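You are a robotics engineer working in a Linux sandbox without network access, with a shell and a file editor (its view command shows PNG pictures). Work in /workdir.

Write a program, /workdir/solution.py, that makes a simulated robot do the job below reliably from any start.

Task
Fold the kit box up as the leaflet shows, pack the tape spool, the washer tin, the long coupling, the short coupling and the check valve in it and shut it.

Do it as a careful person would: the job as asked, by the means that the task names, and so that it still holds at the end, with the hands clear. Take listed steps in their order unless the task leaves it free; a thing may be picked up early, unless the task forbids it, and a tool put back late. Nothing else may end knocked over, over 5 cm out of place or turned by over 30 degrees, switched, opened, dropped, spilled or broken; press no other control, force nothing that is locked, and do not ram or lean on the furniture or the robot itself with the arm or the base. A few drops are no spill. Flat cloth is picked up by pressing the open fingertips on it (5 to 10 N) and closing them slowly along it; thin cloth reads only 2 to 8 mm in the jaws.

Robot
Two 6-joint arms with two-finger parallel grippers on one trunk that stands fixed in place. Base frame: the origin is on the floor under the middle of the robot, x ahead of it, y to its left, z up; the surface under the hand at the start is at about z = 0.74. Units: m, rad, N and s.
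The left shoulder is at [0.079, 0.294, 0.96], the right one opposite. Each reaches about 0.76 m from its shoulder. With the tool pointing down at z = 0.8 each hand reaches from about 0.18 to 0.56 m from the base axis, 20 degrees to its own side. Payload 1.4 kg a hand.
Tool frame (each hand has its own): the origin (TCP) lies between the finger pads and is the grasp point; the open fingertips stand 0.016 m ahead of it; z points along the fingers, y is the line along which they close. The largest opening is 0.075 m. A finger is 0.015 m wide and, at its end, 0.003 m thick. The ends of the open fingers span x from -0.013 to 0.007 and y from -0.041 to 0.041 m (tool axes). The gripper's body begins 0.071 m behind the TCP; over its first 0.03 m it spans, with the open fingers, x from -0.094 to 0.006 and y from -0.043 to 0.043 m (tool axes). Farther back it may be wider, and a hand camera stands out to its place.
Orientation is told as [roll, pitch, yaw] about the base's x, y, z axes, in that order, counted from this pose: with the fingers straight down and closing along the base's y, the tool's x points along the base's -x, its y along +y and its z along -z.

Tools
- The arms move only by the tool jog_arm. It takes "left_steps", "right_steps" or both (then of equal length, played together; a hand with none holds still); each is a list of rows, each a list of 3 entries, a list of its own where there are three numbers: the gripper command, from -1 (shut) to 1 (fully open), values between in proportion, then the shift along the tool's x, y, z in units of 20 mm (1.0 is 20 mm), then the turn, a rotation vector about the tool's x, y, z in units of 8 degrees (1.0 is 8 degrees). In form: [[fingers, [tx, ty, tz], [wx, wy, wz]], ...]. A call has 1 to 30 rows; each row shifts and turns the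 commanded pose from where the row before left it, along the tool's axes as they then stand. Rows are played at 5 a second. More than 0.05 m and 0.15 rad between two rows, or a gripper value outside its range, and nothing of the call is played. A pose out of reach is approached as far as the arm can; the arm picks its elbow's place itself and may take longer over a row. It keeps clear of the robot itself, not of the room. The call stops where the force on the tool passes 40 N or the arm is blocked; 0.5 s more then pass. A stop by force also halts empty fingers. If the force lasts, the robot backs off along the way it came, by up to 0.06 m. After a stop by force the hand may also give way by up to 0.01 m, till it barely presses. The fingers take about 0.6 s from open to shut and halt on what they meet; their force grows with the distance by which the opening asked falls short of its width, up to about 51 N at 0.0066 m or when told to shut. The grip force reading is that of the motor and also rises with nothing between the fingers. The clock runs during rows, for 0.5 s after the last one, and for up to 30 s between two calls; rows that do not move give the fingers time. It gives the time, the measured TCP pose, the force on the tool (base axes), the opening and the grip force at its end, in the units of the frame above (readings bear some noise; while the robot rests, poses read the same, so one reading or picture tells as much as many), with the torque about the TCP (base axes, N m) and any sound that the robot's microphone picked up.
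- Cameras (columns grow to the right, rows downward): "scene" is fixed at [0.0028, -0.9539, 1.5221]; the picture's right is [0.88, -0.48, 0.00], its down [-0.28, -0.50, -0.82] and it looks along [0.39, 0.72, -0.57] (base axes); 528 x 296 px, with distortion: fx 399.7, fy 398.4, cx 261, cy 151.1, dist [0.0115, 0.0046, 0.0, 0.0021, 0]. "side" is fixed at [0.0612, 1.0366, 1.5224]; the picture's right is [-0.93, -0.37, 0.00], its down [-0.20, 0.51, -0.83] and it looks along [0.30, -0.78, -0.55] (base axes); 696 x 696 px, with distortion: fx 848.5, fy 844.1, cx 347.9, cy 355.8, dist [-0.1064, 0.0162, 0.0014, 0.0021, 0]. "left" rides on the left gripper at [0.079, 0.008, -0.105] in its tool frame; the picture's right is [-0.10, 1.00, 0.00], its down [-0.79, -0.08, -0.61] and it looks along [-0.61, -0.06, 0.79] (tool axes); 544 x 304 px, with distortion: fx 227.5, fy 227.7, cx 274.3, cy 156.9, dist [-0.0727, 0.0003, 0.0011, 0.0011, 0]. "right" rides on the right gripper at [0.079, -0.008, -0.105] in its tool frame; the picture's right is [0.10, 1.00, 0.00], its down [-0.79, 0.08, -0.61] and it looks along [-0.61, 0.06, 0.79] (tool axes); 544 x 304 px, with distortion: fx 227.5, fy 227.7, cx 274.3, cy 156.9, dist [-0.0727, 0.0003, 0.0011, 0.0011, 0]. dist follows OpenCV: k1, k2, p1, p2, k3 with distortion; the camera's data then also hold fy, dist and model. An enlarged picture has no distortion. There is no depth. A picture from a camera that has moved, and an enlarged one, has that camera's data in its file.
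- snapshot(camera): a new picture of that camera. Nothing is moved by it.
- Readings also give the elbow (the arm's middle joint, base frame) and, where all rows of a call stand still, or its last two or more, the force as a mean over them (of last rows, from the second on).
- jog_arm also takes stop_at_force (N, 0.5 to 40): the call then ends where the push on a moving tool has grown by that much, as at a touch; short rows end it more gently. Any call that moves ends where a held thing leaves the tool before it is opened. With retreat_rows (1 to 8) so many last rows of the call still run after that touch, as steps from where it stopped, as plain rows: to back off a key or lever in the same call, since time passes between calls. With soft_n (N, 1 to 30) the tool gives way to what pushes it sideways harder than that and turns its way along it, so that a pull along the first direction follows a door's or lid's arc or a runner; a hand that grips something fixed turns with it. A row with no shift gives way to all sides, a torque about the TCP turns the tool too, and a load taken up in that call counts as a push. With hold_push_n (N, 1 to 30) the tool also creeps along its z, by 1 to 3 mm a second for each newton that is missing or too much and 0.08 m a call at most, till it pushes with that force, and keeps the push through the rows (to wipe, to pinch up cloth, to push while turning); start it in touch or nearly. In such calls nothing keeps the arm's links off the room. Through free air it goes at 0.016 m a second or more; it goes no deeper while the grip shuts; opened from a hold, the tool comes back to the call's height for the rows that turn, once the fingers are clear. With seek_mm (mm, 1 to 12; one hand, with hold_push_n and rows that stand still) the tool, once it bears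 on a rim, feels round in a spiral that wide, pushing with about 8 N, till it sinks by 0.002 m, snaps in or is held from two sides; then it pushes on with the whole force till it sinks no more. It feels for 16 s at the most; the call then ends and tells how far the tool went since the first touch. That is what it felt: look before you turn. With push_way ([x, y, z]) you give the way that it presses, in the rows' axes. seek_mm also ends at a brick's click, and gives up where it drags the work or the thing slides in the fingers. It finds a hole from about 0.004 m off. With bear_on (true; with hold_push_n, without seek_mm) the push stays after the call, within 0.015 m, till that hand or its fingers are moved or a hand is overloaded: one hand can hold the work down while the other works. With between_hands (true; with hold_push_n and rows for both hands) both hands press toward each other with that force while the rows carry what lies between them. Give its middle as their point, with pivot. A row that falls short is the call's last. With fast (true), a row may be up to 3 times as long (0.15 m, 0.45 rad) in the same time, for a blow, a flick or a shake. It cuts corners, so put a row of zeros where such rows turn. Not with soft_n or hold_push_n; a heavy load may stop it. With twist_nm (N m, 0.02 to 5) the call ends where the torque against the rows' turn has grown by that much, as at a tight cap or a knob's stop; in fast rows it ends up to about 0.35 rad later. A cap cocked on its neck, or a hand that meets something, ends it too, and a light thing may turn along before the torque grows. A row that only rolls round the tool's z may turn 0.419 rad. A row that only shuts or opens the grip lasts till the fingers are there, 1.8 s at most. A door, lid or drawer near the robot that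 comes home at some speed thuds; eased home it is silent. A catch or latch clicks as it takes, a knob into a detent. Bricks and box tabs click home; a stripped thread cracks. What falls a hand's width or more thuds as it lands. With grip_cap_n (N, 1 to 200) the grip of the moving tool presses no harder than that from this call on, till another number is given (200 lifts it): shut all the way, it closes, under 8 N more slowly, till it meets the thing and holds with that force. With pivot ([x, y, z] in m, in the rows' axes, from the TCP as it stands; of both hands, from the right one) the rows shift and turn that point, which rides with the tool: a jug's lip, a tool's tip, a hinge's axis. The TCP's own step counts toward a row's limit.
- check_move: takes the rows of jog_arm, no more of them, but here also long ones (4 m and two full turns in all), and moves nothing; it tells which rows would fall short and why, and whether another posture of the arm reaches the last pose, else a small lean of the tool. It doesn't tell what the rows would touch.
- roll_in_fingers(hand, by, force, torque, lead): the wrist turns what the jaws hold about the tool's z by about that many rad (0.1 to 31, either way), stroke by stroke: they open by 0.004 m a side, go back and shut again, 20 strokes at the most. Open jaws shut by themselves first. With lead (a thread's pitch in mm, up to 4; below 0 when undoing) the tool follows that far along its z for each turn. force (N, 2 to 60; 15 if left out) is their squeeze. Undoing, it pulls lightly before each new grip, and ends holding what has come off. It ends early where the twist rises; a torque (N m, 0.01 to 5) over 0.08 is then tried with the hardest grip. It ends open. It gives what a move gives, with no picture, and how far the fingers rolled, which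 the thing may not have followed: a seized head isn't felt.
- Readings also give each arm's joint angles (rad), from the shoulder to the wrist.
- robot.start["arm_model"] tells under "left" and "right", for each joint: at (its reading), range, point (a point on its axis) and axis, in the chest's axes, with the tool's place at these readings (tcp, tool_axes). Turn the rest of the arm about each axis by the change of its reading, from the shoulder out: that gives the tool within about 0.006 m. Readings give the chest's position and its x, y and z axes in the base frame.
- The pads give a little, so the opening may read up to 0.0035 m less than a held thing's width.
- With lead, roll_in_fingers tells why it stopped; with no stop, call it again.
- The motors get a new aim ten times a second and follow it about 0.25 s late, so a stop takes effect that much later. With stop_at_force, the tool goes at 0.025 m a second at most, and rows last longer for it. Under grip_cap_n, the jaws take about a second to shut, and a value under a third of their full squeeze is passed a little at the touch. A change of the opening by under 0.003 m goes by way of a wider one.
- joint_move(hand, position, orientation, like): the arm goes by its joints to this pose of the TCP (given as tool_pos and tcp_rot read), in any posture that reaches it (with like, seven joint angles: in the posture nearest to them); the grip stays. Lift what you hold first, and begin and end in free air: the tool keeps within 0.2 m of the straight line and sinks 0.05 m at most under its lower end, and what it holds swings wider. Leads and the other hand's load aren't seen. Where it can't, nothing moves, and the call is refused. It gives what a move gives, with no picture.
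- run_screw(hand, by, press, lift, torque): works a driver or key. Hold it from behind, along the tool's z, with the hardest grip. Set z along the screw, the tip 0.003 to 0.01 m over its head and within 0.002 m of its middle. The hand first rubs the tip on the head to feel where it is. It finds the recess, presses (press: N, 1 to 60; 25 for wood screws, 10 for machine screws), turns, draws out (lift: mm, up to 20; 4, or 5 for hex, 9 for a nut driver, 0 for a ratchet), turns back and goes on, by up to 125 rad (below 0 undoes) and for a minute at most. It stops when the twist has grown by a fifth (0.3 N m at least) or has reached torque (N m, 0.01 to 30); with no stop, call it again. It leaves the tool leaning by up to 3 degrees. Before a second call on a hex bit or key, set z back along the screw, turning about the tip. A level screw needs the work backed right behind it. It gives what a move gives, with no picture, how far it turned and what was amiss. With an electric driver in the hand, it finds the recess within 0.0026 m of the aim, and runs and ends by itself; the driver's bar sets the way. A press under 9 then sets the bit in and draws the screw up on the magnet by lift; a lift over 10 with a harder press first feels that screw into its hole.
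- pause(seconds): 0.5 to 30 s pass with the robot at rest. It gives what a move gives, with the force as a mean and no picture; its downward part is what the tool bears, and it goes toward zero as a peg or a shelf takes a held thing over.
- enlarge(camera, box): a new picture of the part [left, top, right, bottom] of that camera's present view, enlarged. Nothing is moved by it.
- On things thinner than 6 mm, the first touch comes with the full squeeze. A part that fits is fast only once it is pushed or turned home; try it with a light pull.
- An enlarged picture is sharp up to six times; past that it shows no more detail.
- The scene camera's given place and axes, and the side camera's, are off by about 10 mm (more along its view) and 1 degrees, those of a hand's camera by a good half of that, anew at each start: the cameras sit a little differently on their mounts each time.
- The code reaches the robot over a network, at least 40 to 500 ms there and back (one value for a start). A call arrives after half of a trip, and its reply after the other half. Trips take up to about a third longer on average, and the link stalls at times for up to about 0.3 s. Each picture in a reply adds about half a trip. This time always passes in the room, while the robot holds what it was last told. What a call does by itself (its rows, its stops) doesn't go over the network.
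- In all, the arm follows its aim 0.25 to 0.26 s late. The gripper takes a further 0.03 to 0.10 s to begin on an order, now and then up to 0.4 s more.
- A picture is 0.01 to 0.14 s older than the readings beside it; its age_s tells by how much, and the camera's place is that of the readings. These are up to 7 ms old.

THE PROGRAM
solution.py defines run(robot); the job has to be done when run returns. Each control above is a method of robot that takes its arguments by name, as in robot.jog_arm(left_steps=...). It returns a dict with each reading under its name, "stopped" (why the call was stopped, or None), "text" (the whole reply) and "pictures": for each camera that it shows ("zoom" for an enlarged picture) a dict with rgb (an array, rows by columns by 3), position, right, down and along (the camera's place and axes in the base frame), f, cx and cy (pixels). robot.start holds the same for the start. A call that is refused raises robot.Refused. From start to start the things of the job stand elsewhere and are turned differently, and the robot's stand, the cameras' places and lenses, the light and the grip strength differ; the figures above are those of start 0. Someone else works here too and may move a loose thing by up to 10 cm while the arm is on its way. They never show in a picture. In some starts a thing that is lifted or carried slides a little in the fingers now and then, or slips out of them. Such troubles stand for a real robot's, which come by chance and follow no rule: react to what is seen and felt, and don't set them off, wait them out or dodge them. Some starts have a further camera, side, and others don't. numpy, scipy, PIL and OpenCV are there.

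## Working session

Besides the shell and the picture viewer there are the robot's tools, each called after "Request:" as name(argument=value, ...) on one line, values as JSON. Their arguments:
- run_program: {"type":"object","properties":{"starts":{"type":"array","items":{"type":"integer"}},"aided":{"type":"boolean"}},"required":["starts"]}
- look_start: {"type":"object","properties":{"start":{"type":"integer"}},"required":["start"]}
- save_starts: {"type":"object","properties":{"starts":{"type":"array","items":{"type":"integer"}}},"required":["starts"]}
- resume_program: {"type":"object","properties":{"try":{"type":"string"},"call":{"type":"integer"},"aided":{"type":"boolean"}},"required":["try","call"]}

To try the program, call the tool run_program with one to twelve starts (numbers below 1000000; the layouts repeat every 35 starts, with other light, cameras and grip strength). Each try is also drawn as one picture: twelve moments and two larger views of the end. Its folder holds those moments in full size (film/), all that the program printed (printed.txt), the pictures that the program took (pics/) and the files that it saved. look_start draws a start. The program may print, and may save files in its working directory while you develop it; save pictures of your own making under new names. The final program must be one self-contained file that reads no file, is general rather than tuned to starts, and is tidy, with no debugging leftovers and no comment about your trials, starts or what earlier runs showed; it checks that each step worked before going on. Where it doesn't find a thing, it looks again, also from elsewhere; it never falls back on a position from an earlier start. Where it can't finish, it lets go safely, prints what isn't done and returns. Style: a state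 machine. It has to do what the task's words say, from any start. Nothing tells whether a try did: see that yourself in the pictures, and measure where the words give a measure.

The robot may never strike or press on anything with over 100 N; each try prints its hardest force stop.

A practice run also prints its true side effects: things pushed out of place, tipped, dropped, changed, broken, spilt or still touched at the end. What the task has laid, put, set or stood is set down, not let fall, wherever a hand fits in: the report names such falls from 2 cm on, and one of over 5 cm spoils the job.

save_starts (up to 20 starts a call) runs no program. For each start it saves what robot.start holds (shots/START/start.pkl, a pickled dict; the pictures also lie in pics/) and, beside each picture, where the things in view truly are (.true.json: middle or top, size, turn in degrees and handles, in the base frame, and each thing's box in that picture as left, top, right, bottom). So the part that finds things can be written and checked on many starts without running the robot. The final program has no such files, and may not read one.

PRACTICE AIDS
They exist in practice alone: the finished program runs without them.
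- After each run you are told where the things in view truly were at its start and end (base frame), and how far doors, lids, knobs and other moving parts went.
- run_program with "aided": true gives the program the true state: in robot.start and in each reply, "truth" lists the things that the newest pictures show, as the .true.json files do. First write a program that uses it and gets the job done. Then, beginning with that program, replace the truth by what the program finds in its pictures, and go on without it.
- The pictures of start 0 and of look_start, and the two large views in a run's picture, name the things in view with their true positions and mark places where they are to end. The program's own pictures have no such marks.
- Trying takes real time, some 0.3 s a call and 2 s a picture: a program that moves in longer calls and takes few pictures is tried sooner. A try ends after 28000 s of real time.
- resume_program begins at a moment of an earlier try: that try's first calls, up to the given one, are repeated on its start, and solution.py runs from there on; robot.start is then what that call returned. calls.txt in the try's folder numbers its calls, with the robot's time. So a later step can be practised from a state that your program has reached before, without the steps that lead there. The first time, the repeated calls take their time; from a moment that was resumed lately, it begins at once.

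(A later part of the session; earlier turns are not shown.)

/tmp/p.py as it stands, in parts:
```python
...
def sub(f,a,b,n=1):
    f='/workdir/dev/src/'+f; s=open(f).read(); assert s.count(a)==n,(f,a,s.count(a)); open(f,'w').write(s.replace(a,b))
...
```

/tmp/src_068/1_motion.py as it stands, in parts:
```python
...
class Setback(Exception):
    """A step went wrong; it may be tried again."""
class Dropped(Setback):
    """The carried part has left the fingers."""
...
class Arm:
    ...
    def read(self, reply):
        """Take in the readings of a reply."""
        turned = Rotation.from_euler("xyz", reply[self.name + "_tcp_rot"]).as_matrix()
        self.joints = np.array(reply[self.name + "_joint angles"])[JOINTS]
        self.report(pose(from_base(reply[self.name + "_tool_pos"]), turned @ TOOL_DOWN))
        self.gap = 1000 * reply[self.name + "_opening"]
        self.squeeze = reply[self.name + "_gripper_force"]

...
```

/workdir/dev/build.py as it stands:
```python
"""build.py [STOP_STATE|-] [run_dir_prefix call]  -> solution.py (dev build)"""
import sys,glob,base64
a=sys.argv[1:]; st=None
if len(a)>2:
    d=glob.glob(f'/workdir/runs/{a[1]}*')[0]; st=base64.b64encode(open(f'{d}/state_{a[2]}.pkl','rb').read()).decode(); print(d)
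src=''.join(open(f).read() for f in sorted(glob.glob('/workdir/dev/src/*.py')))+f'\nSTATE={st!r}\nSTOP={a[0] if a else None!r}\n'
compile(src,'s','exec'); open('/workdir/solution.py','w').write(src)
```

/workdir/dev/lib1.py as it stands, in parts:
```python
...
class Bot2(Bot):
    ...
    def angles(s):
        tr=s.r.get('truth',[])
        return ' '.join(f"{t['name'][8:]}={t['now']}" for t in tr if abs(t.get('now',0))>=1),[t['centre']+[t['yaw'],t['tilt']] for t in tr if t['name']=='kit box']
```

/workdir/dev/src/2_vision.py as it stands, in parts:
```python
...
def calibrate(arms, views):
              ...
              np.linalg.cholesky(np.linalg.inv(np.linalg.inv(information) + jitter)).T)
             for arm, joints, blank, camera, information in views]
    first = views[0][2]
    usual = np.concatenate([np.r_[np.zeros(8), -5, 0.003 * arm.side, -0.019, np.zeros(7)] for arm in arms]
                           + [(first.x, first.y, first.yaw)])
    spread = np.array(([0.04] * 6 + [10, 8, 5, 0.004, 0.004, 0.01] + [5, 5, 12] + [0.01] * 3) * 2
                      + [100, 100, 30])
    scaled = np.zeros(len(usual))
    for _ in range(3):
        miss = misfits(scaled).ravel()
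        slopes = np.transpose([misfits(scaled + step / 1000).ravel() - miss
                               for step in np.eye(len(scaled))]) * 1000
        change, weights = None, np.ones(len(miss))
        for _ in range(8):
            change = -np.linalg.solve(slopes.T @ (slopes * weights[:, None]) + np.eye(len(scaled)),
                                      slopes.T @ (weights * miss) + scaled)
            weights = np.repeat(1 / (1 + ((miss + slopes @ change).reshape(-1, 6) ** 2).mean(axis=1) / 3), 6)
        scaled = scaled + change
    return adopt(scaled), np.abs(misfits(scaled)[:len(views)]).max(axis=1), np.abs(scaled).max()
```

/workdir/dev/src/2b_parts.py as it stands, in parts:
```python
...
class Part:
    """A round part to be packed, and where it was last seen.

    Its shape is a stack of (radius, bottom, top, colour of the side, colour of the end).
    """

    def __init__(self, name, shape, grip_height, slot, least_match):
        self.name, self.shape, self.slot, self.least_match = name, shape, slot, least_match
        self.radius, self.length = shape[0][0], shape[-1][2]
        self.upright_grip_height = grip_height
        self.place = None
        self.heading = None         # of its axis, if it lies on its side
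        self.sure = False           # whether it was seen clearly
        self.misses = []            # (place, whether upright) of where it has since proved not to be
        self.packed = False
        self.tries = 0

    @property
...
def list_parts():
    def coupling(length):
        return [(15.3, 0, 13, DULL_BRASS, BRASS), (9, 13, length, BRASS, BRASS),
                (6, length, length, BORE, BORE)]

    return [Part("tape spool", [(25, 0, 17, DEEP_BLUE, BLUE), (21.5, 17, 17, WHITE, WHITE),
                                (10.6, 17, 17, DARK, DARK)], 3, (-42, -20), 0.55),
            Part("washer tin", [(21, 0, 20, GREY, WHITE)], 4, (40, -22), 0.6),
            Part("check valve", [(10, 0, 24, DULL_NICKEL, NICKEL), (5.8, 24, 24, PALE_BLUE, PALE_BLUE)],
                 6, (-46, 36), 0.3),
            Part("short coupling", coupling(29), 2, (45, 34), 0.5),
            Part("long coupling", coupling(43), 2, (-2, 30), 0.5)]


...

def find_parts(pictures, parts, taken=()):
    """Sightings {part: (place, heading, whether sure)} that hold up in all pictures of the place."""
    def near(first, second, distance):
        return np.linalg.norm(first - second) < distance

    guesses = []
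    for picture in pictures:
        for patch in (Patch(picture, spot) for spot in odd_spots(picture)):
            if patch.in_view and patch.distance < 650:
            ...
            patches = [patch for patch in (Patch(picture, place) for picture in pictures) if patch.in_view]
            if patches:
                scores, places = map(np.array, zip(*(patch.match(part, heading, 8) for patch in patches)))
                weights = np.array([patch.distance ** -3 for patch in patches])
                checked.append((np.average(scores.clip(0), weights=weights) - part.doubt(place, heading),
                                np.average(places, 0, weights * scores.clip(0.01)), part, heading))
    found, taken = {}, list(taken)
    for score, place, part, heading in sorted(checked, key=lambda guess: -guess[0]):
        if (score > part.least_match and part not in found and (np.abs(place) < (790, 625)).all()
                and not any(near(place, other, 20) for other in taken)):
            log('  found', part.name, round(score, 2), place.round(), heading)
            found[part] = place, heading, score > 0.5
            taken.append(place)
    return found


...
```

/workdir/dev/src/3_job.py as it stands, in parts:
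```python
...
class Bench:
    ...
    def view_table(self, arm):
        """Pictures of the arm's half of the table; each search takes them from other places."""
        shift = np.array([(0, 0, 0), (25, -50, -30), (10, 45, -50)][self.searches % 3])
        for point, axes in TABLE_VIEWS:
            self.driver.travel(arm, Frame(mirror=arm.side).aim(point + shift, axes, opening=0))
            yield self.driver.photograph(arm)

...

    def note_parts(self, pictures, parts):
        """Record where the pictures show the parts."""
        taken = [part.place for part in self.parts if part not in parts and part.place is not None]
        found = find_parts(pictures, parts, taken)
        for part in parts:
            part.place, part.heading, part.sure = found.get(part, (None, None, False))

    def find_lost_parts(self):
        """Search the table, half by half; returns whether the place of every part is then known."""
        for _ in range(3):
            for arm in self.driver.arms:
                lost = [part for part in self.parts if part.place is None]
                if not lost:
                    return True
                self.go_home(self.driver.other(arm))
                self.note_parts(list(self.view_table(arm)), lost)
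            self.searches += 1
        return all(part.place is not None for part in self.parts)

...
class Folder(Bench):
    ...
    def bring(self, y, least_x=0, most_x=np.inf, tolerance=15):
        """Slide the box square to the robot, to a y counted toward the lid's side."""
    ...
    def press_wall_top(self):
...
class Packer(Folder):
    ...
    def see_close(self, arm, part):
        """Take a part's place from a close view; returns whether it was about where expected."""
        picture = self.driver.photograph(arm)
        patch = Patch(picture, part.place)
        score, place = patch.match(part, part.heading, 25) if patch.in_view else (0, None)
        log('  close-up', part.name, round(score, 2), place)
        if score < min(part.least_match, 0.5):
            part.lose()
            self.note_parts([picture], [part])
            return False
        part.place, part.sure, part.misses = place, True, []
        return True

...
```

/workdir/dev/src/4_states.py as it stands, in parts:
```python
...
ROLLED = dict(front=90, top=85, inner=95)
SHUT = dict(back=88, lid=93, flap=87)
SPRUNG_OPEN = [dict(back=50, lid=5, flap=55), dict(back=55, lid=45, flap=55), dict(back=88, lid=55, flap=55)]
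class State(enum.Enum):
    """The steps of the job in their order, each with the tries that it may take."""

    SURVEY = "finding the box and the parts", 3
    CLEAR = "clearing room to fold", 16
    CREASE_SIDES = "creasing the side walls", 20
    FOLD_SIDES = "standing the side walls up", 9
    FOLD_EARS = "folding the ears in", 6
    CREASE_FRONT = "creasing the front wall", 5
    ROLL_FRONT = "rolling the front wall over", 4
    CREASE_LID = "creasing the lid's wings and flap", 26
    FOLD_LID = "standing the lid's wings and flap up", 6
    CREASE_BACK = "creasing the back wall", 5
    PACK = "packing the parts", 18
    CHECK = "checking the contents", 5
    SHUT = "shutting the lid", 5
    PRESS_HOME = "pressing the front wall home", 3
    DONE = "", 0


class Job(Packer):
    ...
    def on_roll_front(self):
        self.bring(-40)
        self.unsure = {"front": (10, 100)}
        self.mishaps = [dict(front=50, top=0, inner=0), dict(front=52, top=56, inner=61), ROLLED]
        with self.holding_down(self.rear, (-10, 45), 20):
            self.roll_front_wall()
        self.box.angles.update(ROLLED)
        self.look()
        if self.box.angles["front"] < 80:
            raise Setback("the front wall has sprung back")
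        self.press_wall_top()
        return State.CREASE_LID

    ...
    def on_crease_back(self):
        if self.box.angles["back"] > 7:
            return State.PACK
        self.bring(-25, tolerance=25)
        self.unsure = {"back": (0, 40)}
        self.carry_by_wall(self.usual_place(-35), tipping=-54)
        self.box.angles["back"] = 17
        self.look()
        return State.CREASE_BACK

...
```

```bash
cd /workdir; grep -n "Dropped" -n dev/src/*.py; sed -n 1,60p dev/src/1_motion.py; grep -n "def find_box" -A32 dev/src/2_vision.py; cat dev/p.py; cat dev/e40.py
```

```text
dev/src/1_motion.py:27:class Dropped(Setback):
dev/src/1_motion.py:375:                raise (Dropped if carrying else Setback)("a move was stopped")
"""Fold the kit box, pack the five parts in it and shut it.

Lengths are in mm, angles in degrees unless they belong to joints, forces in N.
World axes are those of the robot's base, with z = 0 on the table top.
"""
import contextlib
import copy
import enum
import itertools
import re

import cv2
import numpy as np
from scipy.ndimage import map_coordinates
from scipy.spatial import cKDTree
from scipy.spatial.distance import cdist
from scipy.spatial.transform import Rotation

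TABLE_HEIGHT = 740.0
UP = np.array([0.0, 0.0, 1.0])


class Setback(Exception):
    """A step went wrong; it may be tried again."""


class Dropped(Setback):
    """The carried part has left the fingers."""


# ---------------------------------------------------------------- geometry

def cos_sin(angle):
    return np.cos(np.radians(angle)), np.sin(np.radians(angle))


def wrap(angle):
    return (angle + 180) % 360 - 180


def rotation(vector):
    """Rotation matrix of a rotation vector in radians."""
    return cv2.Rodrigues(np.asarray(vector, float))[0]


def rotation_vector(matrix):
    return Rotation.from_matrix(matrix).as_rotvec()


def spin(axis, angle):
    return rotation(np.radians(angle) * np.asarray(axis, float))


def pose(position=(0, 0, 0), axes=np.eye(3)):
    result = np.eye(4)
    result[:3, :3] = axes
    result[:3, 3] = position
    return result


309:def find_box(pictures, guesses, unsure, radius):
310-    """The state of the box that fits the pictures best, and the fit; the first guess is expected."""
311-    def fitted(box):
312-        doubts = {name: 3 for name in HINGES if box.angles[name]}
313-        return fit_box(pictures, box, {**doubts, **dict.fromkeys(unsure, 10)})
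314-
315-    def better(old, new):
316-        return new if new[1] > old[1] + 0.005 else old
317-
318-    rough, _ = max((search_box(pictures, guess, unsure, radius) for guess in guesses),
319-                   key=lambda found: found[1])
320-    best = better(fitted(search_box(pictures, guesses[0], {}, radius)[0]), fitted(rough))
321-    for name, source in itertools.product(unsure, (rough, guesses[0])):
322-        if abs(source.angles[name] - best[0].angles[name]) > 7:
323-            best = better(best, fitted(best[0].bent({name: source.angles[name]})))
324-    return best
325-
326-
327-def calibrate(arms, views):
328-    """Fit each arm's joint offsets, footing and camera mount to views of the flat blank.
329-
330-    A view is (arm, joint readings, blank, camera pose that fits this blank, its information).
331-    Returns the blank at its fitted place, each view's misfit and the largest correction, both
332-    in standard deviations.
333-    """
334-    def adopt(scaled):
335-        values = usual + scaled * spread
336-        for arm, (offsets, footing, mount) in zip(arms, values[:36].reshape(2, 3, 6)):
337-            arm.offsets, arm.footing = offsets, nudge(footing)
338-            arm.mount = arm.stated_mount @ nudge(mount)
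339-        return first.changed([], values[36:])
340-
341-    def misfits(scaled):
import re
def sub(f,a,b,n=1):
    f='/workdir/dev/src/'+f; s=open(f).read(); assert s.count(a)==n,(f,a,s.count(a)); open(f,'w').write(s.replace(a,b))
M,V,P,J,S='1_motion.py','2_vision.py','2b_parts.py','3_job.py','4_states.py'
"""close-up scores of true parts and of empty places"""
exec(open('/workdir/dev/off.py').read())
from multiprocessing import Pool
def one(d):
    R=Run(d.split('/')[-1]); out=[]; rng=np.random.default_rng(0); n=0
    for i,p in enumerate(R.pics):
        if R.calls[p['call']]['by']!='see_close' or n>16: continue
        n+=1; pic=R.picture(i); parts=list_parts()
        if any(q.name not in p['truth'] for q in parts): continue
        T={q.name:1000*np.array(p['truth'][q.name]['centre']) for q in parts}
        arm=[a for a in R.job.driver.arms if a.name==R.hand(i)][0]; tip=apply(pic.camera@inverse(arm.mount),TIP)[:2]
        q=min(parts,key=lambda q:np.linalg.norm(T[q.name][:2]-tip)); t=T[q.name]
        if np.linalg.norm(t[:2]-tip)<55 and abs(t[2]-740-q.length/2)<1.6:
            pa=Patch(pic,t[:2]+rng.normal(0,2,2))
            if pa.in_view: s,pl=pa.match(q,None,25); out.append((q.name,1,s,np.linalg.norm(pl-t[:2]),d[14:],i))
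        for k in range(3):
            pl=tip+rng.uniform(-60,60,2)
            if min(np.linalg.norm(pl-t[:2]) for t in T.values())>50:
                pa=Patch(pic,pl)
                if pa.in_view: out+=[(q.name,0,pa.match(q,None,25)[0],0,d[14:],i) for q in parts]
    return out
ds=[d for p in ('065','066','067','070','074','077') for d in sorted(glob.glob(f'/workdir/runs/{p}_*')) if os.path.exists(d+'/rec.pkl')]
cv2.setNumThreads(1)
def safe(d):
    try: return one(d)
    except Exception as e: return []
with Pool(8) as P: rows=sum(P.map(safe,ds),[])
for q in list_parts():
    a=sorted(r for r in rows if r[0]==q.name and r[1]); b=np.sort([r[2] for r in rows if r[0]==q.name and not r[1]])
    print(q.name,len(a),'low',*[f'{r[2]:.2f}' for r in a[:8]],f'med {a[len(a)//2][2]:.2f} err {max(r[3] for r in a):.1f} | empty',len(b),*[f'{x:.2f}' for x in b[-4:]],[r[4:] for r in a[:3]])
```

```bash
cd /workdir; cat > /tmp/ed.py <<'E'
exec(open('/workdir/dev/p.py').read())
sub(M,'''class Dropped(Setback):
    """The carried part has left the fingers."""


''','')
sub(M,'raise (Dropped if carrying else Setback)("a move was stopped")','raise Setback("a move was stopped")')
sub(P,'''    Its shape is a stack of (radius, bottom, top, colour of the side, colour of the end).
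    """

    def __init__(self, name, shape, grip_height, slot, least_match):
        self.name, self.shape, self.slot, self.least_match = name, shape, slot, least_match
''','''    Its shape is a stack of (radius, bottom, top, colour of the side, colour of the end).
    """

    def __init__(self, name, shape, grip_height, slot, least_matches):
        self.name, self.shape, self.slot = name, shape, slot
        self.match_to_find, self.match_to_confirm = least_matches
''')
sub(P,'3, (-42, -20), 0.55)','3, (-42, -20), (0.55, 0.35))')
sub(P,'4, (40, -22), 0.6)','4, (40, -22), (0.6, 0.35))')
sub(P,'6, (-46, 36), 0.3)','6, (-46, 36), (0.3, 0.28))')
sub(P,'2, (45, 34), 0.5)','2, (45, 34), (0.5, 0.5))')
sub(P,'2, (-2, 30), 0.5)','2, (-2, 30), (0.5, 0.5))')
sub(P,'def find_parts(pictures, parts, taken=()):','def find_parts(pictures, parts, taken=(), strictness=1):')
sub(P,'if (score > part.least_match and part not in found and (np.abs(place) < (790, 625)).all()\n                and not any(',
      'if (score > strictness * part.match_to_find and part not in found\n                and (np.abs(place) < (790, 625)).all() and not any(')
sub(J,'def note_parts(self, pictures, parts):','def note_parts(self, pictures, parts, strictness=1):')
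sub(J,'find_parts(pictures, parts, taken)','find_parts(pictures, parts, taken, strictness)')
sub(J,'''        for _ in range(3):
            for arm in self.driver.arms:
                lost =''','''        for strictness in (1, 1, 0.8, 0.55):
            for arm in self.driver.arms:
                lost =''')
sub(J,'self.note_parts(list(self.view_table(arm)), lost)','self.note_parts(list(self.view_table(arm)), lost, strictness)')
sub(J,'if score < min(part.least_match, 0.5):','if score < part.match_to_confirm:')
sub(S,'''SHUT = dict(''','''UNROLLED = [dict(front=50, top=0, inner=0), dict(front=52, top=56, inner=61)]
SHUT = dict(''')
sub(S,'self.mishaps = [dict(front=50, top=0, inner=0), dict(front=52, top=56, inner=61), ROLLED]','self.mishaps = [*UNROLLED, ROLLED]')
sub(S,'''        if self.box.angles["back"] > 7:
            return State.PACK
        self.bring(-25, tolerance=25)
        self.unsure = {"back": (0, 40)}
''','''        if self.box.angles["front"] < 75:
            return State.ROLL_FRONT
        if self.box.angles["back"] > 7:
            self.press_wall_top()       # a grip on the front wall loosens its tabs
            return State.PACK
        self.bring(-25, tolerance=25)
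        self.unsure = {"back": (0, 40)}
        self.mishaps = UNROLLED
''')
sub(S,'CREASE_BACK = "creasing the back wall", 5','CREASE_BACK = "creasing the back wall", 8')
E
python /tmp/ed.py; grep -n "least_match" dev/src/*; sed -n 345,400p dev/src/1_motion.py; grep -n "def search_box" -A50 dev/src/2_vision.py
```

```text
dev/src/2b_parts.py:18:    def __init__(self, name, shape, grip_height, slot, least_matches):
dev/src/2b_parts.py:20:        self.match_to_find, self.match_to_confirm = least_matches
            raise Setback(f"{control} was refused: {refusal}") from None
        self.clicks += sum(line.count("click") for line in reply["text"].split("\n")
                           if "heard" in line)
        return reply

    def move(self, ways, stride=20, twist=None, grip=None, carrying=False):
        """Take each arm through its list of aims; stride and twist are per row."""
        twist = twist or min(0.1, stride / 125)
        before = {arm: dict(vars(arm)) for arm in ways}
        try:
            plans = {arm: arm.plan(aims, stride, twist) for arm, aims in ways.items()}
        except Setback:
            for arm in ways:
                vars(arm).update(before[arm])
            raise
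        stops = 0
        while any(plans.values()):
            count = min(30, max(map(len, plans.values())))
            row = self.play(plans, count, grip)
            if row is None:
                plans = {arm: rows[count:] or rows[:0] for arm, rows in plans.items()}
                continue
            stops += 1
            if carrying or stops > 3:
                for arm in self.arms:
                    arm.resume()
                raise Setback("a move was stopped")
            plans = self.rejoin(plans, row)

    def play(self, plans, count, grip):
        """Play the first rows of the plans; returns the row of a stop, or None.

        The rows are rounded here, so that the command is tracked just as the controller sums it.
        """
        arguments = {} if grip is None else {"grip_cap_n": grip}
        commands = {arm: [arm.command] for arm in plans}
        for arm, rows in plans.items():
            steps = []
            for command, opening in (rows + (rows[-1:] or [(arm.command, arm.opening)]) * count)[:count]:
                six = (difference(commands[arm][-1], command) / ROW_UNITS).round(2)
                commands[arm].append(commands[arm][-1] @ nudge(six * ROW_UNITS))
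                steps.append([float(np.clip(2 * opening / FULL_OPENING - 1, -1, 1)),
                              *six.reshape(2, 3).tolist()])
            arguments[arm.name + "_steps"] = steps
        reply = self.call("jog_arm", **arguments)
        for arm in self.arms:
            arm.read(reply)
        if reply["stopped"]:
            stop = re.search(r"stopped in row (\d+)", reply["text"])
            for arm in self.arms:
                arm.adrift = True
            for arm in plans:
                arm.command = commands[arm][-1]
                if "blocked" in reply["stopped"]:
                    arm.longest_lead = 0.98 * arm.longest_lead
            return int(stop[1]) if stop else count
268:def search_box(pictures, box, unsure, radius):
269-    """The box, moved by up to `radius`, as it covers the most card, and how much that is.
270-
271-    `unsure` gives the range of each hinge whose angle is to be found.
272-    """
273-    def agreement(values):
274-        solids = box.changed(names, values).solids()
275-        return (sum(picture.agreement(solids) for picture in pictures)
276-                - np.abs(values - expected)[3:].sum())
277-
278-    names = list(unsure)
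279-    expected = np.array([box.x, box.y, box.yaw] + [box.angles[name] for name in names], float)
280-    units, shifts = np.eye(len(expected)), np.arange(-radius, radius + 1, 40)
281-    best = max((expected + x * units[0] + y * units[1] for x in shifts for y in shifts), key=agreement)
282-    for stride in (20, 8, 3):
283-        for i, name in enumerate(names, 3):
284-            angles = np.arange(unsure[name][0], unsure[name][1] + 1, 5)
285-            best = max([best] + [best + (angle - best[i]) * units[i] for angle in angles], key=agreement)
286-        steps = [sign * stride * units[i] / (1, 1, 3)[i] for i in range(3) for sign in (1, -1)]
287-        for _ in range(12):
288-            previous, best = best, max([best] + [best + step for step in steps], key=agreement)
289-            if best is previous:
290-                break
291-    return box.changed(names, best), agreement(best)
292-
293-
294-def fit_box(pictures, box, doubts, leeway=30):
295-    """The box fitted to the card's edges, and the fit; `doubts` says how far angles may be off."""
296-    def layout(values):
297-        wobbles = values[3 + len(names):].reshape(-1, 2)
298-        return (box.changed(names, values),
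299-                [picture.camera @ nudge((0, 0, 0, *wobble, 0))
300-                 for picture, wobble in zip(pictures, wobbles)])
301-
302-    names, still = list(doubts), [0] * 2 * len(pictures)
303-    expected = np.array([box.x, box.y, box.yaw] + [box.angles[name] for name in names] + still, float)
304-    spread = [leeway, leeway, leeway / 3, *doubts.values()] + [0.001] * len(still)
305-    values, _, fitting = fit_edges(pictures, layout, expected, expected, spread, (8, 5, 3, 2))
306-    return box.changed(names, values), fitting
307-
308-
309-def find_box(pictures, guesses, unsure, radius):
310-    """The state of the box that fits the pictures best, and the fit; the first guess is expected."""
311-    def fitted(box):
312-        doubts = {name: 3 for name in HINGES if box.angles[name]}
313-        return fit_box(pictures, box, {**doubts, **dict.fromkeys(unsure, 10)})
314-
315-    def better(old, new):
316-        return new if new[1] > old[1] + 0.005 else old
317-
318-    rough, _ = max((search_box(pictures, guess, unsure, radius) for guess in guesses),
```

```bash
cd /workdir; python dev/build.py - && timeout 550 python dev/dry.py 10:190 2>&1 | tail -5
```

```text
views 8
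views 8
pulled washer tin [680.6 225.6]
The box is folded, packed and shut.
  sim s 1274 {'SURVEY': 96, 'CLEAR': 52, 'CREASE_SI': 159, 'FOLD_SIDE': 92, 'FOLD_EARS': 170, 'CREASE_FR': 28, 'ROLL_FRON': 64, 'CREASE_LI': 201, 'FOLD_LID': 93, 'CREASE_BA': 43, 'PACK': 157, 'CHECK': 15, 'SHUT': 87, 'PRESS_HOM': 17} real 26
```

Request:
run_program(starts=[74,89,105,107,108,110,113,114,116,118,121,123], aided=true)

```text
start 74: the program ran to its end; ended at 1584 s after 652 calls; force stops 1, the hardest at 40 N; side effects: none; picture: runs/078_start74/film.png
truly, at the start (base frame, m): kit box middle [0.431, -0.002, 0.741], turned 2.0 degrees; tape spool middle [0.655, 0.384, 0.748], turned 4.0 degrees; kit box inside top [0.431, -0.001, 0.743], turned 2.0 degrees; washer tin middle [0.338, 0.355, 0.75], turned 13.0 degrees; long coupling middle [0.537, -0.214, 0.761], turned -105.0 degrees; short coupling middle [0.514, -0.326, 0.754], turned -163.0 degrees; check valve middle [0.436, -0.266, 0.752], turned -113.0 degrees; kit box left back ear middle [0.311, 0.096, 0.741], turned to 0.0 degrees (shut 90.0, open 0.0); kit box left lid wing middle [0.318, 0.197, 0.741], turned to 0.0 degrees (shut 90.0, open 0.0); kit box back wall middle [0.428, 0.1, 0.741], turned to -0.0 degrees (shut 90.0, open 0.0); kit box left side middle [0.314, -0.006, 0.741], turned to 0.0 degrees (shut 90.0, open 0.0); kit box lid middle [0.425, 0.197, 0.741], turned to 0.0 degrees (shut 90.0, open 0.0); kit box lid flap middle [0.422, 0.289, 0.741], turned to 0.0 degrees (shut 90.0, open 0.0); kit box left front ear middle [0.318, -0.109, 0.741], turned to -0.0 degrees (shut 90.0, open 0.0); kit box right back ear middle [0.545, 0.103, 0.741], turned to 0.0 degrees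 (shut 90.0, open 0.0); kit box right lid wing middle [0.531, 0.204, 0.741], turned to 0.0 degrees (shut 90.0, open 0.0)
truly, at the end (base frame, m): kit box middle [0.394, -0.046, 0.741], turned -1.0 degrees; tape spool middle [0.343, -0.075, 0.751], turned 47.0 degrees; kit box inside top [0.394, -0.044, 0.743], turned -1.0 degrees; washer tin middle [0.434, -0.069, 0.753], turned -57.0 degrees; long coupling middle [0.389, -0.016, 0.764], turned -91.0 degrees; short coupling middle [0.434, -0.013, 0.757], turned -71.0 degrees; kit box wall top middle [0.393, -0.119, 0.793], turned to 84.6 degrees (shut 90.0, open 0.0); kit box left front ear middle [0.331, -0.118, 0.767], turned to 89.6 degrees (shut 90.0, open 0.0); kit box front wall middle [0.393, -0.122, 0.767], turned to 89.5 degrees (shut 90.0, open 0.0); kit box inner wall middle [0.393, -0.116, 0.768], turned to 95.5 degrees (shut 90.0, open 0.0); kit box lid flap middle [0.393, -0.111, 0.77], turned to 85.6 degrees (shut 90.0, open 0.0); kit box right front ear middle [0.455, -0.12, 0.767], turned to 89.6 degrees (shut 90.0, open 0.0); kit box lid middle [0.394, -0.039, 0.792], turned to 93.1 degrees (shut 90.0, open 0.0); kit box left side middle [0.303, -0.044, 0.767], turned to 89.7 degrees (shut 90.0, open 0.0); kit box left lid wing middle [0.308, -0.04, 0.772], turned to 92.2 degrees (shut 90.0, open 0.0); kit box left back ear middle [0.332, 0.029, 0.767], turned to 89.4 degrees (shut 90.0, open 0.0)
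truly, parts that move: kit box left back ear turns from 90 (shut) to 0 (open) degrees: 0 at the start, -78.5 to 149.3 on the way, 89.4 at the end; kit box left lid wing turns from 90 (shut) to 0 (open) degrees: 0 at the start, 0 to 172 on the way, 92.2 at the end; kit box back wall turns from 90 (shut) to 0 (open) degrees: -0 at the start, -1.5 to 90.5 on the way, 87.6 at the end; kit box left side turns from 90 (shut) to 0 (open) degrees: 0 at the start, 0 to 161.2 on the way, 89.7 at the end; kit box lid turns from 90 (shut) to 0 (open) degrees: 0 at the start, -0.2 to 93.3 on the way, 93.1 at the end; kit box lid flap turns from 90 (shut) to 0 (open) degrees: 0 at the start, 0 to 121.7 on the way, 85.6 at the end; kit box left front ear turns from 90 (shut) to 0 (open) degrees: -0 at the start, -78.5 to 149.7 on the way, 89.6 at the end; kit box right back ear turns from 90 (shut) to 0 (open) degrees: 0 at the start, -76.8 to 148.8 on the way, 89.4 at the end
While clearing room to fold: the washer tin isn't in the fingers.
The box is folded, packed and shut.

start 89: the program ran to its end; ended at 1844 s after 819 calls; force stops 0; side effects: none; picture: runs/078_start89/film.png
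truly, at the start (base frame, m): kit box middle [0.48, -0.035, 0.741], turned -23.0 degrees; tape spool middle [0.557, 0.432, 0.748], turned 131.0 degrees; kit box inside top [0.481, -0.034, 0.743], turned -23.0 degrees; washer tin middle [0.455, 0.353, 0.75], turned -48.0 degrees; long coupling middle [0.368, -0.25, 0.761], turned 48.0 degrees; short coupling middle [0.574, -0.282, 0.754], turned -13.0 degrees; check valve middle [0.396, -0.336, 0.752], turned -121.0 degrees; kit box left front ear middle [0.332, -0.084, 0.741], turned to -0.0 degrees (shut 90.0, open 0.0); kit box left back ear middle [0.413, 0.104, 0.741], turned to 0.0 degrees (shut 90.0, open 0.0); kit box inner wall middle [0.418, -0.182, 0.741], turned to -0.0 degrees (shut 90.0, open 0.0); kit box wall top middle [0.429, -0.156, 0.741], turned to -0.0 degrees (shut 90.0, open 0.0); kit box front wall middle [0.44, -0.129, 0.741], turned to -0.0 degrees (shut 90.0, open 0.0); kit box left side middle [0.373, 0.011, 0.741], turned to 0.0 degrees (shut 90.0, open 0.0); kit box left lid wing middle [0.462, 0.193, 0.741], turned to 0.0 degrees (shut 90.0, open 0.0); kit box back wall middle [0.521, 0.059, 0.741], turned to -0.0 degrees (shut 90.0, open 0.0); kit box right front ear middle [0.548, -0.176, 0.741], turned to -0.0 degrees (shut 90.0, open 0.0)
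truly, at the end (base frame, m): kit box middle [0.391, -0.048, 0.741], turned -3.0 degrees; tape spool middle [0.339, -0.061, 0.751], turned 152.0 degrees; kit box inside top [0.391, -0.047, 0.743], turned -3.0 degrees; washer tin middle [0.43, -0.069, 0.753], turned -122.0 degrees; long coupling middle [0.381, -0.015, 0.764], turned 49.0 degrees; short coupling middle [0.431, -0.011, 0.757], turned 45.0 degrees; check valve middle [0.339, -0.003, 0.755], turned -10.0 degrees; kit box lid flap middle [0.402, 0.157, 0.896], turned to 44.7 degrees (shut 90.0, open 0.0); kit box left lid wing middle [0.313, 0.109, 0.831], turned to 91.2 degrees (shut 90.0, open 0.0); kit box lid middle [0.4, 0.118, 0.817], turned to 33.0 degrees (shut 90.0, open 0.0); kit box wall top middle [0.387, -0.122, 0.793], turned to 80.1 degrees (shut 90.0, open 0.0); kit box left front ear middle [0.324, -0.118, 0.768], turned to 89.6 degrees (shut 90.0, open 0.0); kit box front wall middle [0.387, -0.125, 0.767], turned to 89.5 degrees (shut 90.0, open 0.0); kit box inner wall middle [0.387, -0.118, 0.769], turned to 98.9 degrees (shut 90.0, open 0.0); kit box right front ear middle [0.449, -0.125, 0.768], turned to 89.6 degrees (shut 90.0, open 0.0); kit box right lid wing middle [0.486, 0.1, 0.831], turned to 91.3 degrees (shut 90.0, open 0.0)
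truly, parts that move: kit box left front ear turns from 90 (shut) to 0 (open) degrees: -0 at the start, -77.5 to 149.9 on the way, 89.6 at the end; kit box left back ear turns from 90 (shut) to 0 (open) degrees: 0 at the start, -77.4 to 148.7 on the way, 81.2 at the end; kit box inner wall turns from 90 (shut) to 0 (open) degrees: -0 at the start, -0 to 106.9 on the way, 98.9 at the end; kit box wall top turns from 90 (shut) to 0 (open) degrees: -0 at the start, -0 to 97.4 on the way, 80.1 at the end; kit box front wall turns from 90 (shut) to 0 (open) degrees: -0 at the start, -0.1 to 91.7 on the way, 89.5 at the end; kit box left side turns from 90 (shut) to 0 (open) degrees: 0 at the start, 0 to 160.9 on the way, 88.7 at the end; kit box left lid wing turns from 90 (shut) to 0 (open) degrees: 0 at the start, 0 to 172 on the way, 91.2 at the end; kit box back wall turns from 90 (shut) to 0 (open) degrees: -0 at the start, -1.5 to 50.1 on the way, 21.4 at the end
While creasing the back wall: a move fell short.
While shutting the lid: the lid has sprung open.
While shutting the lid: the lid has sprung open.
While shutting the lid: the lid has sprung open.
While shutting the lid: the lid has sprung open.
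While shutting the lid: the lid has sprung open.
Not done: shutting the lid; pressing the front wall home.

start 105: the program ran to its end; ended at 1777 s after 798 calls; force stops 0; side effects: none; picture: runs/078_start105/film.png
truly, at the start (base frame, m): kit box middle [0.442, -0.006, 0.741], turned 0.0 degrees; tape spool middle [0.572, 0.346, 0.748], turned -151.0 degrees; kit box inside top [0.442, -0.004, 0.743], turned 0.0 degrees; washer tin middle [0.383, 0.366, 0.75], turned -132.0 degrees; long coupling middle [0.387, -0.314, 0.761], turned -140.0 degrees; short coupling middle [0.331, -0.245, 0.754], turned 6.0 degrees; check valve middle [0.627, -0.122, 0.752], turned -135.0 degrees; kit box left back ear middle [0.325, 0.096, 0.741], turned to 0.0 degrees (shut 90.0, open 0.0); kit box left lid wing middle [0.335, 0.196, 0.741], turned to 0.0 degrees (shut 90.0, open 0.0); kit box left side middle [0.325, -0.006, 0.741], turned to 0.0 degrees (shut 90.0, open 0.0); kit box back wall middle [0.442, 0.096, 0.741], turned to -0.0 degrees (shut 90.0, open 0.0); kit box left front ear middle [0.325, -0.109, 0.741], turned to -0.0 degrees (shut 90.0, open 0.0); kit box lid middle [0.442, 0.193, 0.741], turned to 0.0 degrees (shut 90.0, open 0.0); kit box lid flap middle [0.442, 0.286, 0.741], turned to 0.0 degrees (shut 90.0, open 0.0); kit box front wall middle [0.442, -0.108, 0.741], turned to -0.0 degrees (shut 90.0, open 0.0); kit box wall top middle [0.442, -0.137, 0.741], turned to -0.0 degrees (shut 90.0, open 0.0)
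truly, at the end (base frame, m): kit box middle [0.388, -0.037, 0.741], turned 0.0 degrees; tape spool middle [0.341, -0.054, 0.751], turned -107.0 degrees; kit box inside top [0.388, -0.035, 0.743], turned 0.0 degrees; washer tin middle [0.428, -0.056, 0.753], turned 152.0 degrees; long coupling middle [0.382, -0.006, 0.764], turned -129.0 degrees; short coupling middle [0.429, -0.003, 0.757], turned 71.0 degrees; check valve middle [0.336, 0.001, 0.755], turned -44.0 degrees; kit box lid flap middle [0.389, 0.169, 0.89], turned to 48.9 degrees (shut 90.0, open 0.0); kit box left lid wing middle [0.303, 0.118, 0.825], turned to 92.1 degrees (shut 90.0, open 0.0); kit box lid middle [0.389, 0.132, 0.811], turned to 40.9 degrees (shut 90.0, open 0.0); kit box wall top middle [0.387, -0.11, 0.793], turned to 81.1 degrees (shut 90.0, open 0.0); kit box left front ear middle [0.325, -0.11, 0.768], turned to 89.6 degrees (shut 90.0, open 0.0); kit box front wall middle [0.387, -0.113, 0.767], turned to 89.5 degrees (shut 90.0, open 0.0); kit box right lid wing middle [0.475, 0.117, 0.825], turned to 92.4 degrees (shut 90.0, open 0.0); kit box inner wall middle [0.387, -0.106, 0.768], turned to 98.0 degrees (shut 90.0, open 0.0); kit box right front ear middle [0.45, -0.11, 0.768], turned to 89.6 degrees (shut 90.0, open 0.0)
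truly, parts that move: kit box left back ear turns from 90 (shut) to 0 (open) degrees: 0 at the start, -78.8 to 149.1 on the way, 81.2 at the end; kit box left lid wing turns from 90 (shut) to 0 (open) degrees: 0 at the start, 0 to 172 on the way, 92.1 at the end; kit box left side turns from 90 (shut) to 0 (open) degrees: 0 at the start, 0 to 161.5 on the way, 88.9 at the end; kit box back wall turns from 90 (shut) to 0 (open) degrees: -0 at the start, -1.4 to 40.9 on the way, 13.2 at the end; kit box left front ear turns from 90 (shut) to 0 (open) degrees: -0 at the start, -78.8 to 150 on the way, 89.6 at the end; kit box lid turns from 90 (shut) to 0 (open) degrees: 0 at the start, -0.2 to 86.4 on the way, 40.9 at the end; kit box lid flap turns from 90 (shut) to 0 (open) degrees: 0 at the start, 0 to 101.1 on the way, 48.9 at the end; kit box front wall turns from 90 (shut) to 0 (open) degrees: -0 at the start, -0.1 to 91.7 on the way, 89.5 at the end
While shutting the lid: the lid has sprung open.
While shutting the lid: the lid has sprung open.
While shutting the lid: the lid has sprung open.
While shutting the lid: the lid has sprung open.
While shutting the lid: the lid has sprung open.
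Not done: shutting the lid; pressing the front wall home.

start 107: the program ran to its end; ended at 1649 s after 666 calls; force stops 0; side effects: none; picture: runs/078_start107/film.png
truly, at the start (base frame, m): kit box middle [0.494, 0.02, 0.741], turned -34.0 degrees; tape spool middle [0.355, 0.328, 0.748], turned 127.0 degrees; kit box inside top [0.495, 0.022, 0.743], turned -34.0 degrees; washer tin middle [0.531, 0.412, 0.75], turned 124.0 degrees; long coupling middle [0.34, -0.276, 0.761], turned 71.0 degrees; short coupling middle [0.668, -0.191, 0.754], turned 60.0 degrees; check valve middle [0.645, -0.287, 0.752], turned -26.0 degrees; kit box inner wall middle [0.405, -0.112, 0.741], turned to -0.0 degrees (shut 90.0, open 0.0); kit box wall top middle [0.421, -0.088, 0.741], turned to -0.0 degrees (shut 90.0, open 0.0); kit box front wall middle [0.437, -0.064, 0.741], turned to -0.0 degrees (shut 90.0, open 0.0); kit box left side middle [0.397, 0.086, 0.741], turned to 0.0 degrees (shut 90.0, open 0.0); kit box left front ear middle [0.34, 0.001, 0.741], turned to -0.0 degrees (shut 90.0, open 0.0); kit box right front ear middle [0.534, -0.13, 0.741], turned to -0.0 degrees (shut 90.0, open 0.0); kit box left back ear middle [0.454, 0.17, 0.741], turned to 0.0 degrees (shut 90.0, open 0.0); kit box right side middle [0.592, -0.045, 0.741], turned to 0.0 degrees (shut 90.0, open 0.0); kit box left lid wing middle [0.519, 0.248, 0.741], turned to 0.0 degrees (shut 90.0, open 0.0)
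truly, at the end (base frame, m): kit box middle [0.387, -0.043, 0.741], turned -3.0 degrees; tape spool middle [0.343, -0.065, 0.751], turned -172.0 degrees; kit box inside top [0.387, -0.041, 0.743], turned -3.0 degrees; washer tin middle [0.425, -0.066, 0.753], turned 45.0 degrees; long coupling middle [0.383, -0.016, 0.764], turned 84.0 degrees; short coupling middle [0.427, -0.014, 0.757], turned 122.0 degrees; check valve middle [0.334, -0.008, 0.755], turned 90.0 degrees; kit box wall top middle [0.383, -0.116, 0.793], turned to 83.9 degrees (shut 90.0, open 0.0); kit box left front ear middle [0.321, -0.113, 0.767], turned to 89.6 degrees (shut 90.0, open 0.0); kit box front wall middle [0.383, -0.12, 0.767], turned to 89.5 degrees (shut 90.0, open 0.0); kit box inner wall middle [0.383, -0.113, 0.768], turned to 95.8 degrees (shut 90.0, open 0.0); kit box lid flap middle [0.384, -0.108, 0.766], turned to 84.7 degrees (shut 90.0, open 0.0); kit box right front ear middle [0.446, -0.119, 0.767], turned to 89.6 degrees (shut 90.0, open 0.0); kit box lid middle [0.387, -0.036, 0.79], turned to 94.4 degrees (shut 90.0, open 0.0); kit box left side middle [0.295, -0.039, 0.767], turned to 89.7 degrees (shut 90.0, open 0.0); kit box left lid wing middle [0.301, -0.034, 0.77], turned to 92.1 degrees (shut 90.0, open 0.0)
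truly, parts that move: kit box inner wall turns from 90 (shut) to 0 (open) degrees: -0 at the start, -0 to 109.9 on the way, 95.8 at the end; kit box wall top turns from 90 (shut) to 0 (open) degrees: -0 at the start, -0 to 97.6 on the way, 83.9 at the end; kit box front wall turns from 90 (shut) to 0 (open) degrees: -0 at the start, -0.1 to 91.2 on the way, 89.5 at the end; kit box left side turns from 90 (shut) to 0 (open) degrees: 0 at the start, 0 to 161.2 on the way, 89.7 at the end; kit box left front ear turns from 90 (shut) to 0 (open) degrees: -0 at the start, -78.4 to 148.7 on the way, 89.6 at the end; kit box right front ear turns from 90 (shut) to 0 (open) degrees: -0 at the start, -73.3 to 149.2 on the way, 89.6 at the end; kit box left back ear turns from 90 (shut) to 0 (open) degrees: 0 at the start, -78.3 to 149.9 on the way, 89.5 at the end; kit box right side turns from 90 (shut) to 0 (open) degrees: 0 at the start, -0.2 to 159.5 on the way, 89.7 at the end
While clearing room to fold: the tape spool isn't in the fingers.
While clearing room to fold: a move was stopped.
The box is folded, packed and shut.

start 108: the program ran to its end; ended at 1668 s after 731 calls; force stops 0; side effects: none; picture: runs/078_start108/film.png
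truly, at the start (base frame, m): kit box middle [0.441, -0.128, 0.741], turned -35.0 degrees; tape spool middle [0.472, 0.342, 0.748], turned -48.0 degrees; kit box inside top [0.442, -0.126, 0.743], turned -35.0 degrees; washer tin middle [0.676, 0.317, 0.75], turned 70.0 degrees; long coupling middle [0.481, -0.395, 0.761], turned -55.0 degrees; short coupling middle [0.476, -0.534, 0.754], turned 130.0 degrees; check valve middle [0.341, -0.371, 0.752], turned 7.0 degrees; kit box inner wall middle [0.35, -0.259, 0.741], turned to -0.0 degrees (shut 90.0, open 0.0); kit box wall top middle [0.366, -0.235, 0.741], turned to -0.0 degrees (shut 90.0, open 0.0); kit box left lid wing middle [0.469, 0.099, 0.741], turned to 0.0 degrees (shut 90.0, open 0.0); kit box right front ear middle [0.479, -0.279, 0.741], turned to -0.0 degrees (shut 90.0, open 0.0); kit box front wall middle [0.383, -0.212, 0.741], turned to -0.0 degrees (shut 90.0, open 0.0)
truly, at the end (base frame, m): kit box middle [0.389, -0.042, 0.741], turned -1.0 degrees; tape spool middle [0.344, -0.066, 0.751], turned 6.0 degrees; kit box inside top [0.389, -0.04, 0.743], turned -1.0 degrees; washer tin middle [0.429, -0.069, 0.753], turned -11.0 degrees; long coupling middle [0.378, -0.016, 0.764], turned -10.0 degrees; short coupling middle [0.429, -0.01, 0.757], turned -134.0 degrees; check valve middle [0.334, -0.005, 0.755], turned 125.0 degrees; kit box wall top middle [0.388, -0.116, 0.793], turned to 85.9 degrees (shut 90.0, open 0.0); kit box left front ear middle [0.326, -0.114, 0.767], turned to 89.6 degrees (shut 90.0, open 0.0); kit box front wall middle [0.388, -0.119, 0.767], turned to 89.5 degrees (shut 90.0, open 0.0); kit box inner wall middle [0.388, -0.112, 0.768], turned to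 94.6 degrees (shut 90.0, open 0.0); kit box lid flap middle [0.388, -0.108, 0.766], turned to 83.9 degrees (shut 90.0, open 0.0); kit box right front ear middle [0.45, -0.117, 0.767], turned to 89.6 degrees (shut 90.0, open 0.0); kit box lid middle [0.389, -0.035, 0.79], turned to 94.4 degrees (shut 90.0, open 0.0); kit box left side middle [0.298, -0.04, 0.767], turned to 89.7 degrees (shut 90.0, open 0.0); kit box left lid wing middle [0.303, -0.036, 0.77], turned to 91.3 degrees (shut 90.0, open 0.0)
truly, parts that move: kit box inner wall turns from 90 (shut) to 0 (open) degrees: -0 at the start, -0 to 110.6 on the way, 94.6 at the end; kit box wall top turns from 90 (shut) to 0 (open) degrees: -0 at the start, -0 to 97.6 on the way, 85.9 at the end; kit box left lid wing turns from 90 (shut) to 0 (open) degrees: 0 at the start, 0 to 172 on the way, 91.3 at the end; kit box right front ear turns from 90 (shut) to 0 (open) degrees: -0 at the start, -76.7 to 149.1 on the way, 89.6 at the end; kit box front wall turns from 90 (shut) to 0 (open) degrees: -0 at the start, -0.1 to 91.3 on the way, 89.5 at the end; kit box left front ear turns from 90 (shut) to 0 (open) degrees: -0 at the start, -78.9 to 150.5 on the way, 89.6 at the end; kit box right side turns from 90 (shut) to 0 (open) degrees: 0 at the start, 0 to 160.7 on the way, 89.7 at the end; kit box left side turns from 90 (shut) to 0 (open) degrees: 0 at the start, 0 to 161.5 on the way, 89.7 at the end
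While clearing room to fold: the tape spool isn't in the fingers.
The box is folded, packed and shut.

start 110: the program ran to its end; ended at 1749 s after 798 calls; force stops 4, the hardest at 46 N; side effects: none; picture: runs/078_start110/film.png
truly, at the start (base frame, m): kit box middle [0.422, -0.029, 0.741], turned -6.0 degrees; tape spool middle [0.32, 0.316, 0.748], turned 39.0 degrees; kit box inside top [0.422, -0.028, 0.743], turned -6.0 degrees; washer tin middle [0.704, 0.182, 0.75], turned -8.0 degrees; long coupling middle [0.329, -0.274, 0.761], turned 87.0 degrees; short coupling middle [0.564, -0.265, 0.754], turned 12.0 degrees; check valve middle [0.623, -0.028, 0.752], turned 87.0 degrees; kit box left back ear middle [0.315, 0.083, 0.741], turned to 0.0 degrees (shut 90.0, open 0.0); kit box left front ear middle [0.295, -0.12, 0.741], turned to -0.0 degrees (shut 90.0, open 0.0); kit box left lid wing middle [0.335, 0.182, 0.741], turned to 0.0 degrees (shut 90.0, open 0.0); kit box left side middle [0.305, -0.018, 0.741], turned to 0.0 degrees (shut 90.0, open 0.0); kit box front wall middle [0.412, -0.131, 0.741], turned to -0.0 degrees (shut 90.0, open 0.0); kit box wall top middle [0.409, -0.16, 0.741], turned to -0.0 degrees (shut 90.0, open 0.0); kit box back wall middle [0.432, 0.073, 0.741], turned to -0.0 degrees (shut 90.0, open 0.0); kit box inner wall middle [0.406, -0.188, 0.741], turned to -0.0 degrees (shut 90.0, open 0.0); kit box lid middle [0.441, 0.169, 0.741], turned to 0.0 degrees (shut 90.0, open 0.0)
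truly, at the end (base frame, m): kit box middle [0.385, -0.034, 0.741], turned 1.0 degrees; tape spool middle [0.345, -0.055, 0.751], turned 86.0 degrees; kit box inside top [0.385, -0.033, 0.743], turned 1.0 degrees; washer tin middle [0.425, -0.051, 0.753], turned -60.0 degrees; long coupling middle [0.377, -0.004, 0.764], turned 114.0 degrees; short coupling middle [0.427, 0.001, 0.757], turned 94.0 degrees; check valve middle [0.334, 0.002, 0.755], turned 166.0 degrees; kit box lid flap middle [0.38, 0.168, 0.89], turned to 50.8 degrees (shut 90.0, open 0.0); kit box lid middle [0.381, 0.133, 0.811], turned to 42.6 degrees (shut 90.0, open 0.0); kit box left lid wing middle [0.295, 0.117, 0.825], turned to 92.4 degrees (shut 90.0, open 0.0); kit box wall top middle [0.387, -0.108, 0.793], turned to 80.2 degrees (shut 90.0, open 0.0); kit box right lid wing middle [0.467, 0.121, 0.825], turned to 92.2 degrees (shut 90.0, open 0.0); kit box left front ear middle [0.324, -0.109, 0.768], turned to 89.6 degrees (shut 90.0, open 0.0); kit box front wall middle [0.387, -0.111, 0.767], turned to 89.5 degrees (shut 90.0, open 0.0); kit box inner wall middle [0.387, -0.104, 0.769], turned to 98.9 degrees (shut 90.0, open 0.0); kit box right front ear middle [0.45, -0.106, 0.768], turned to 89.6 degrees (shut 90.0, open 0.0)
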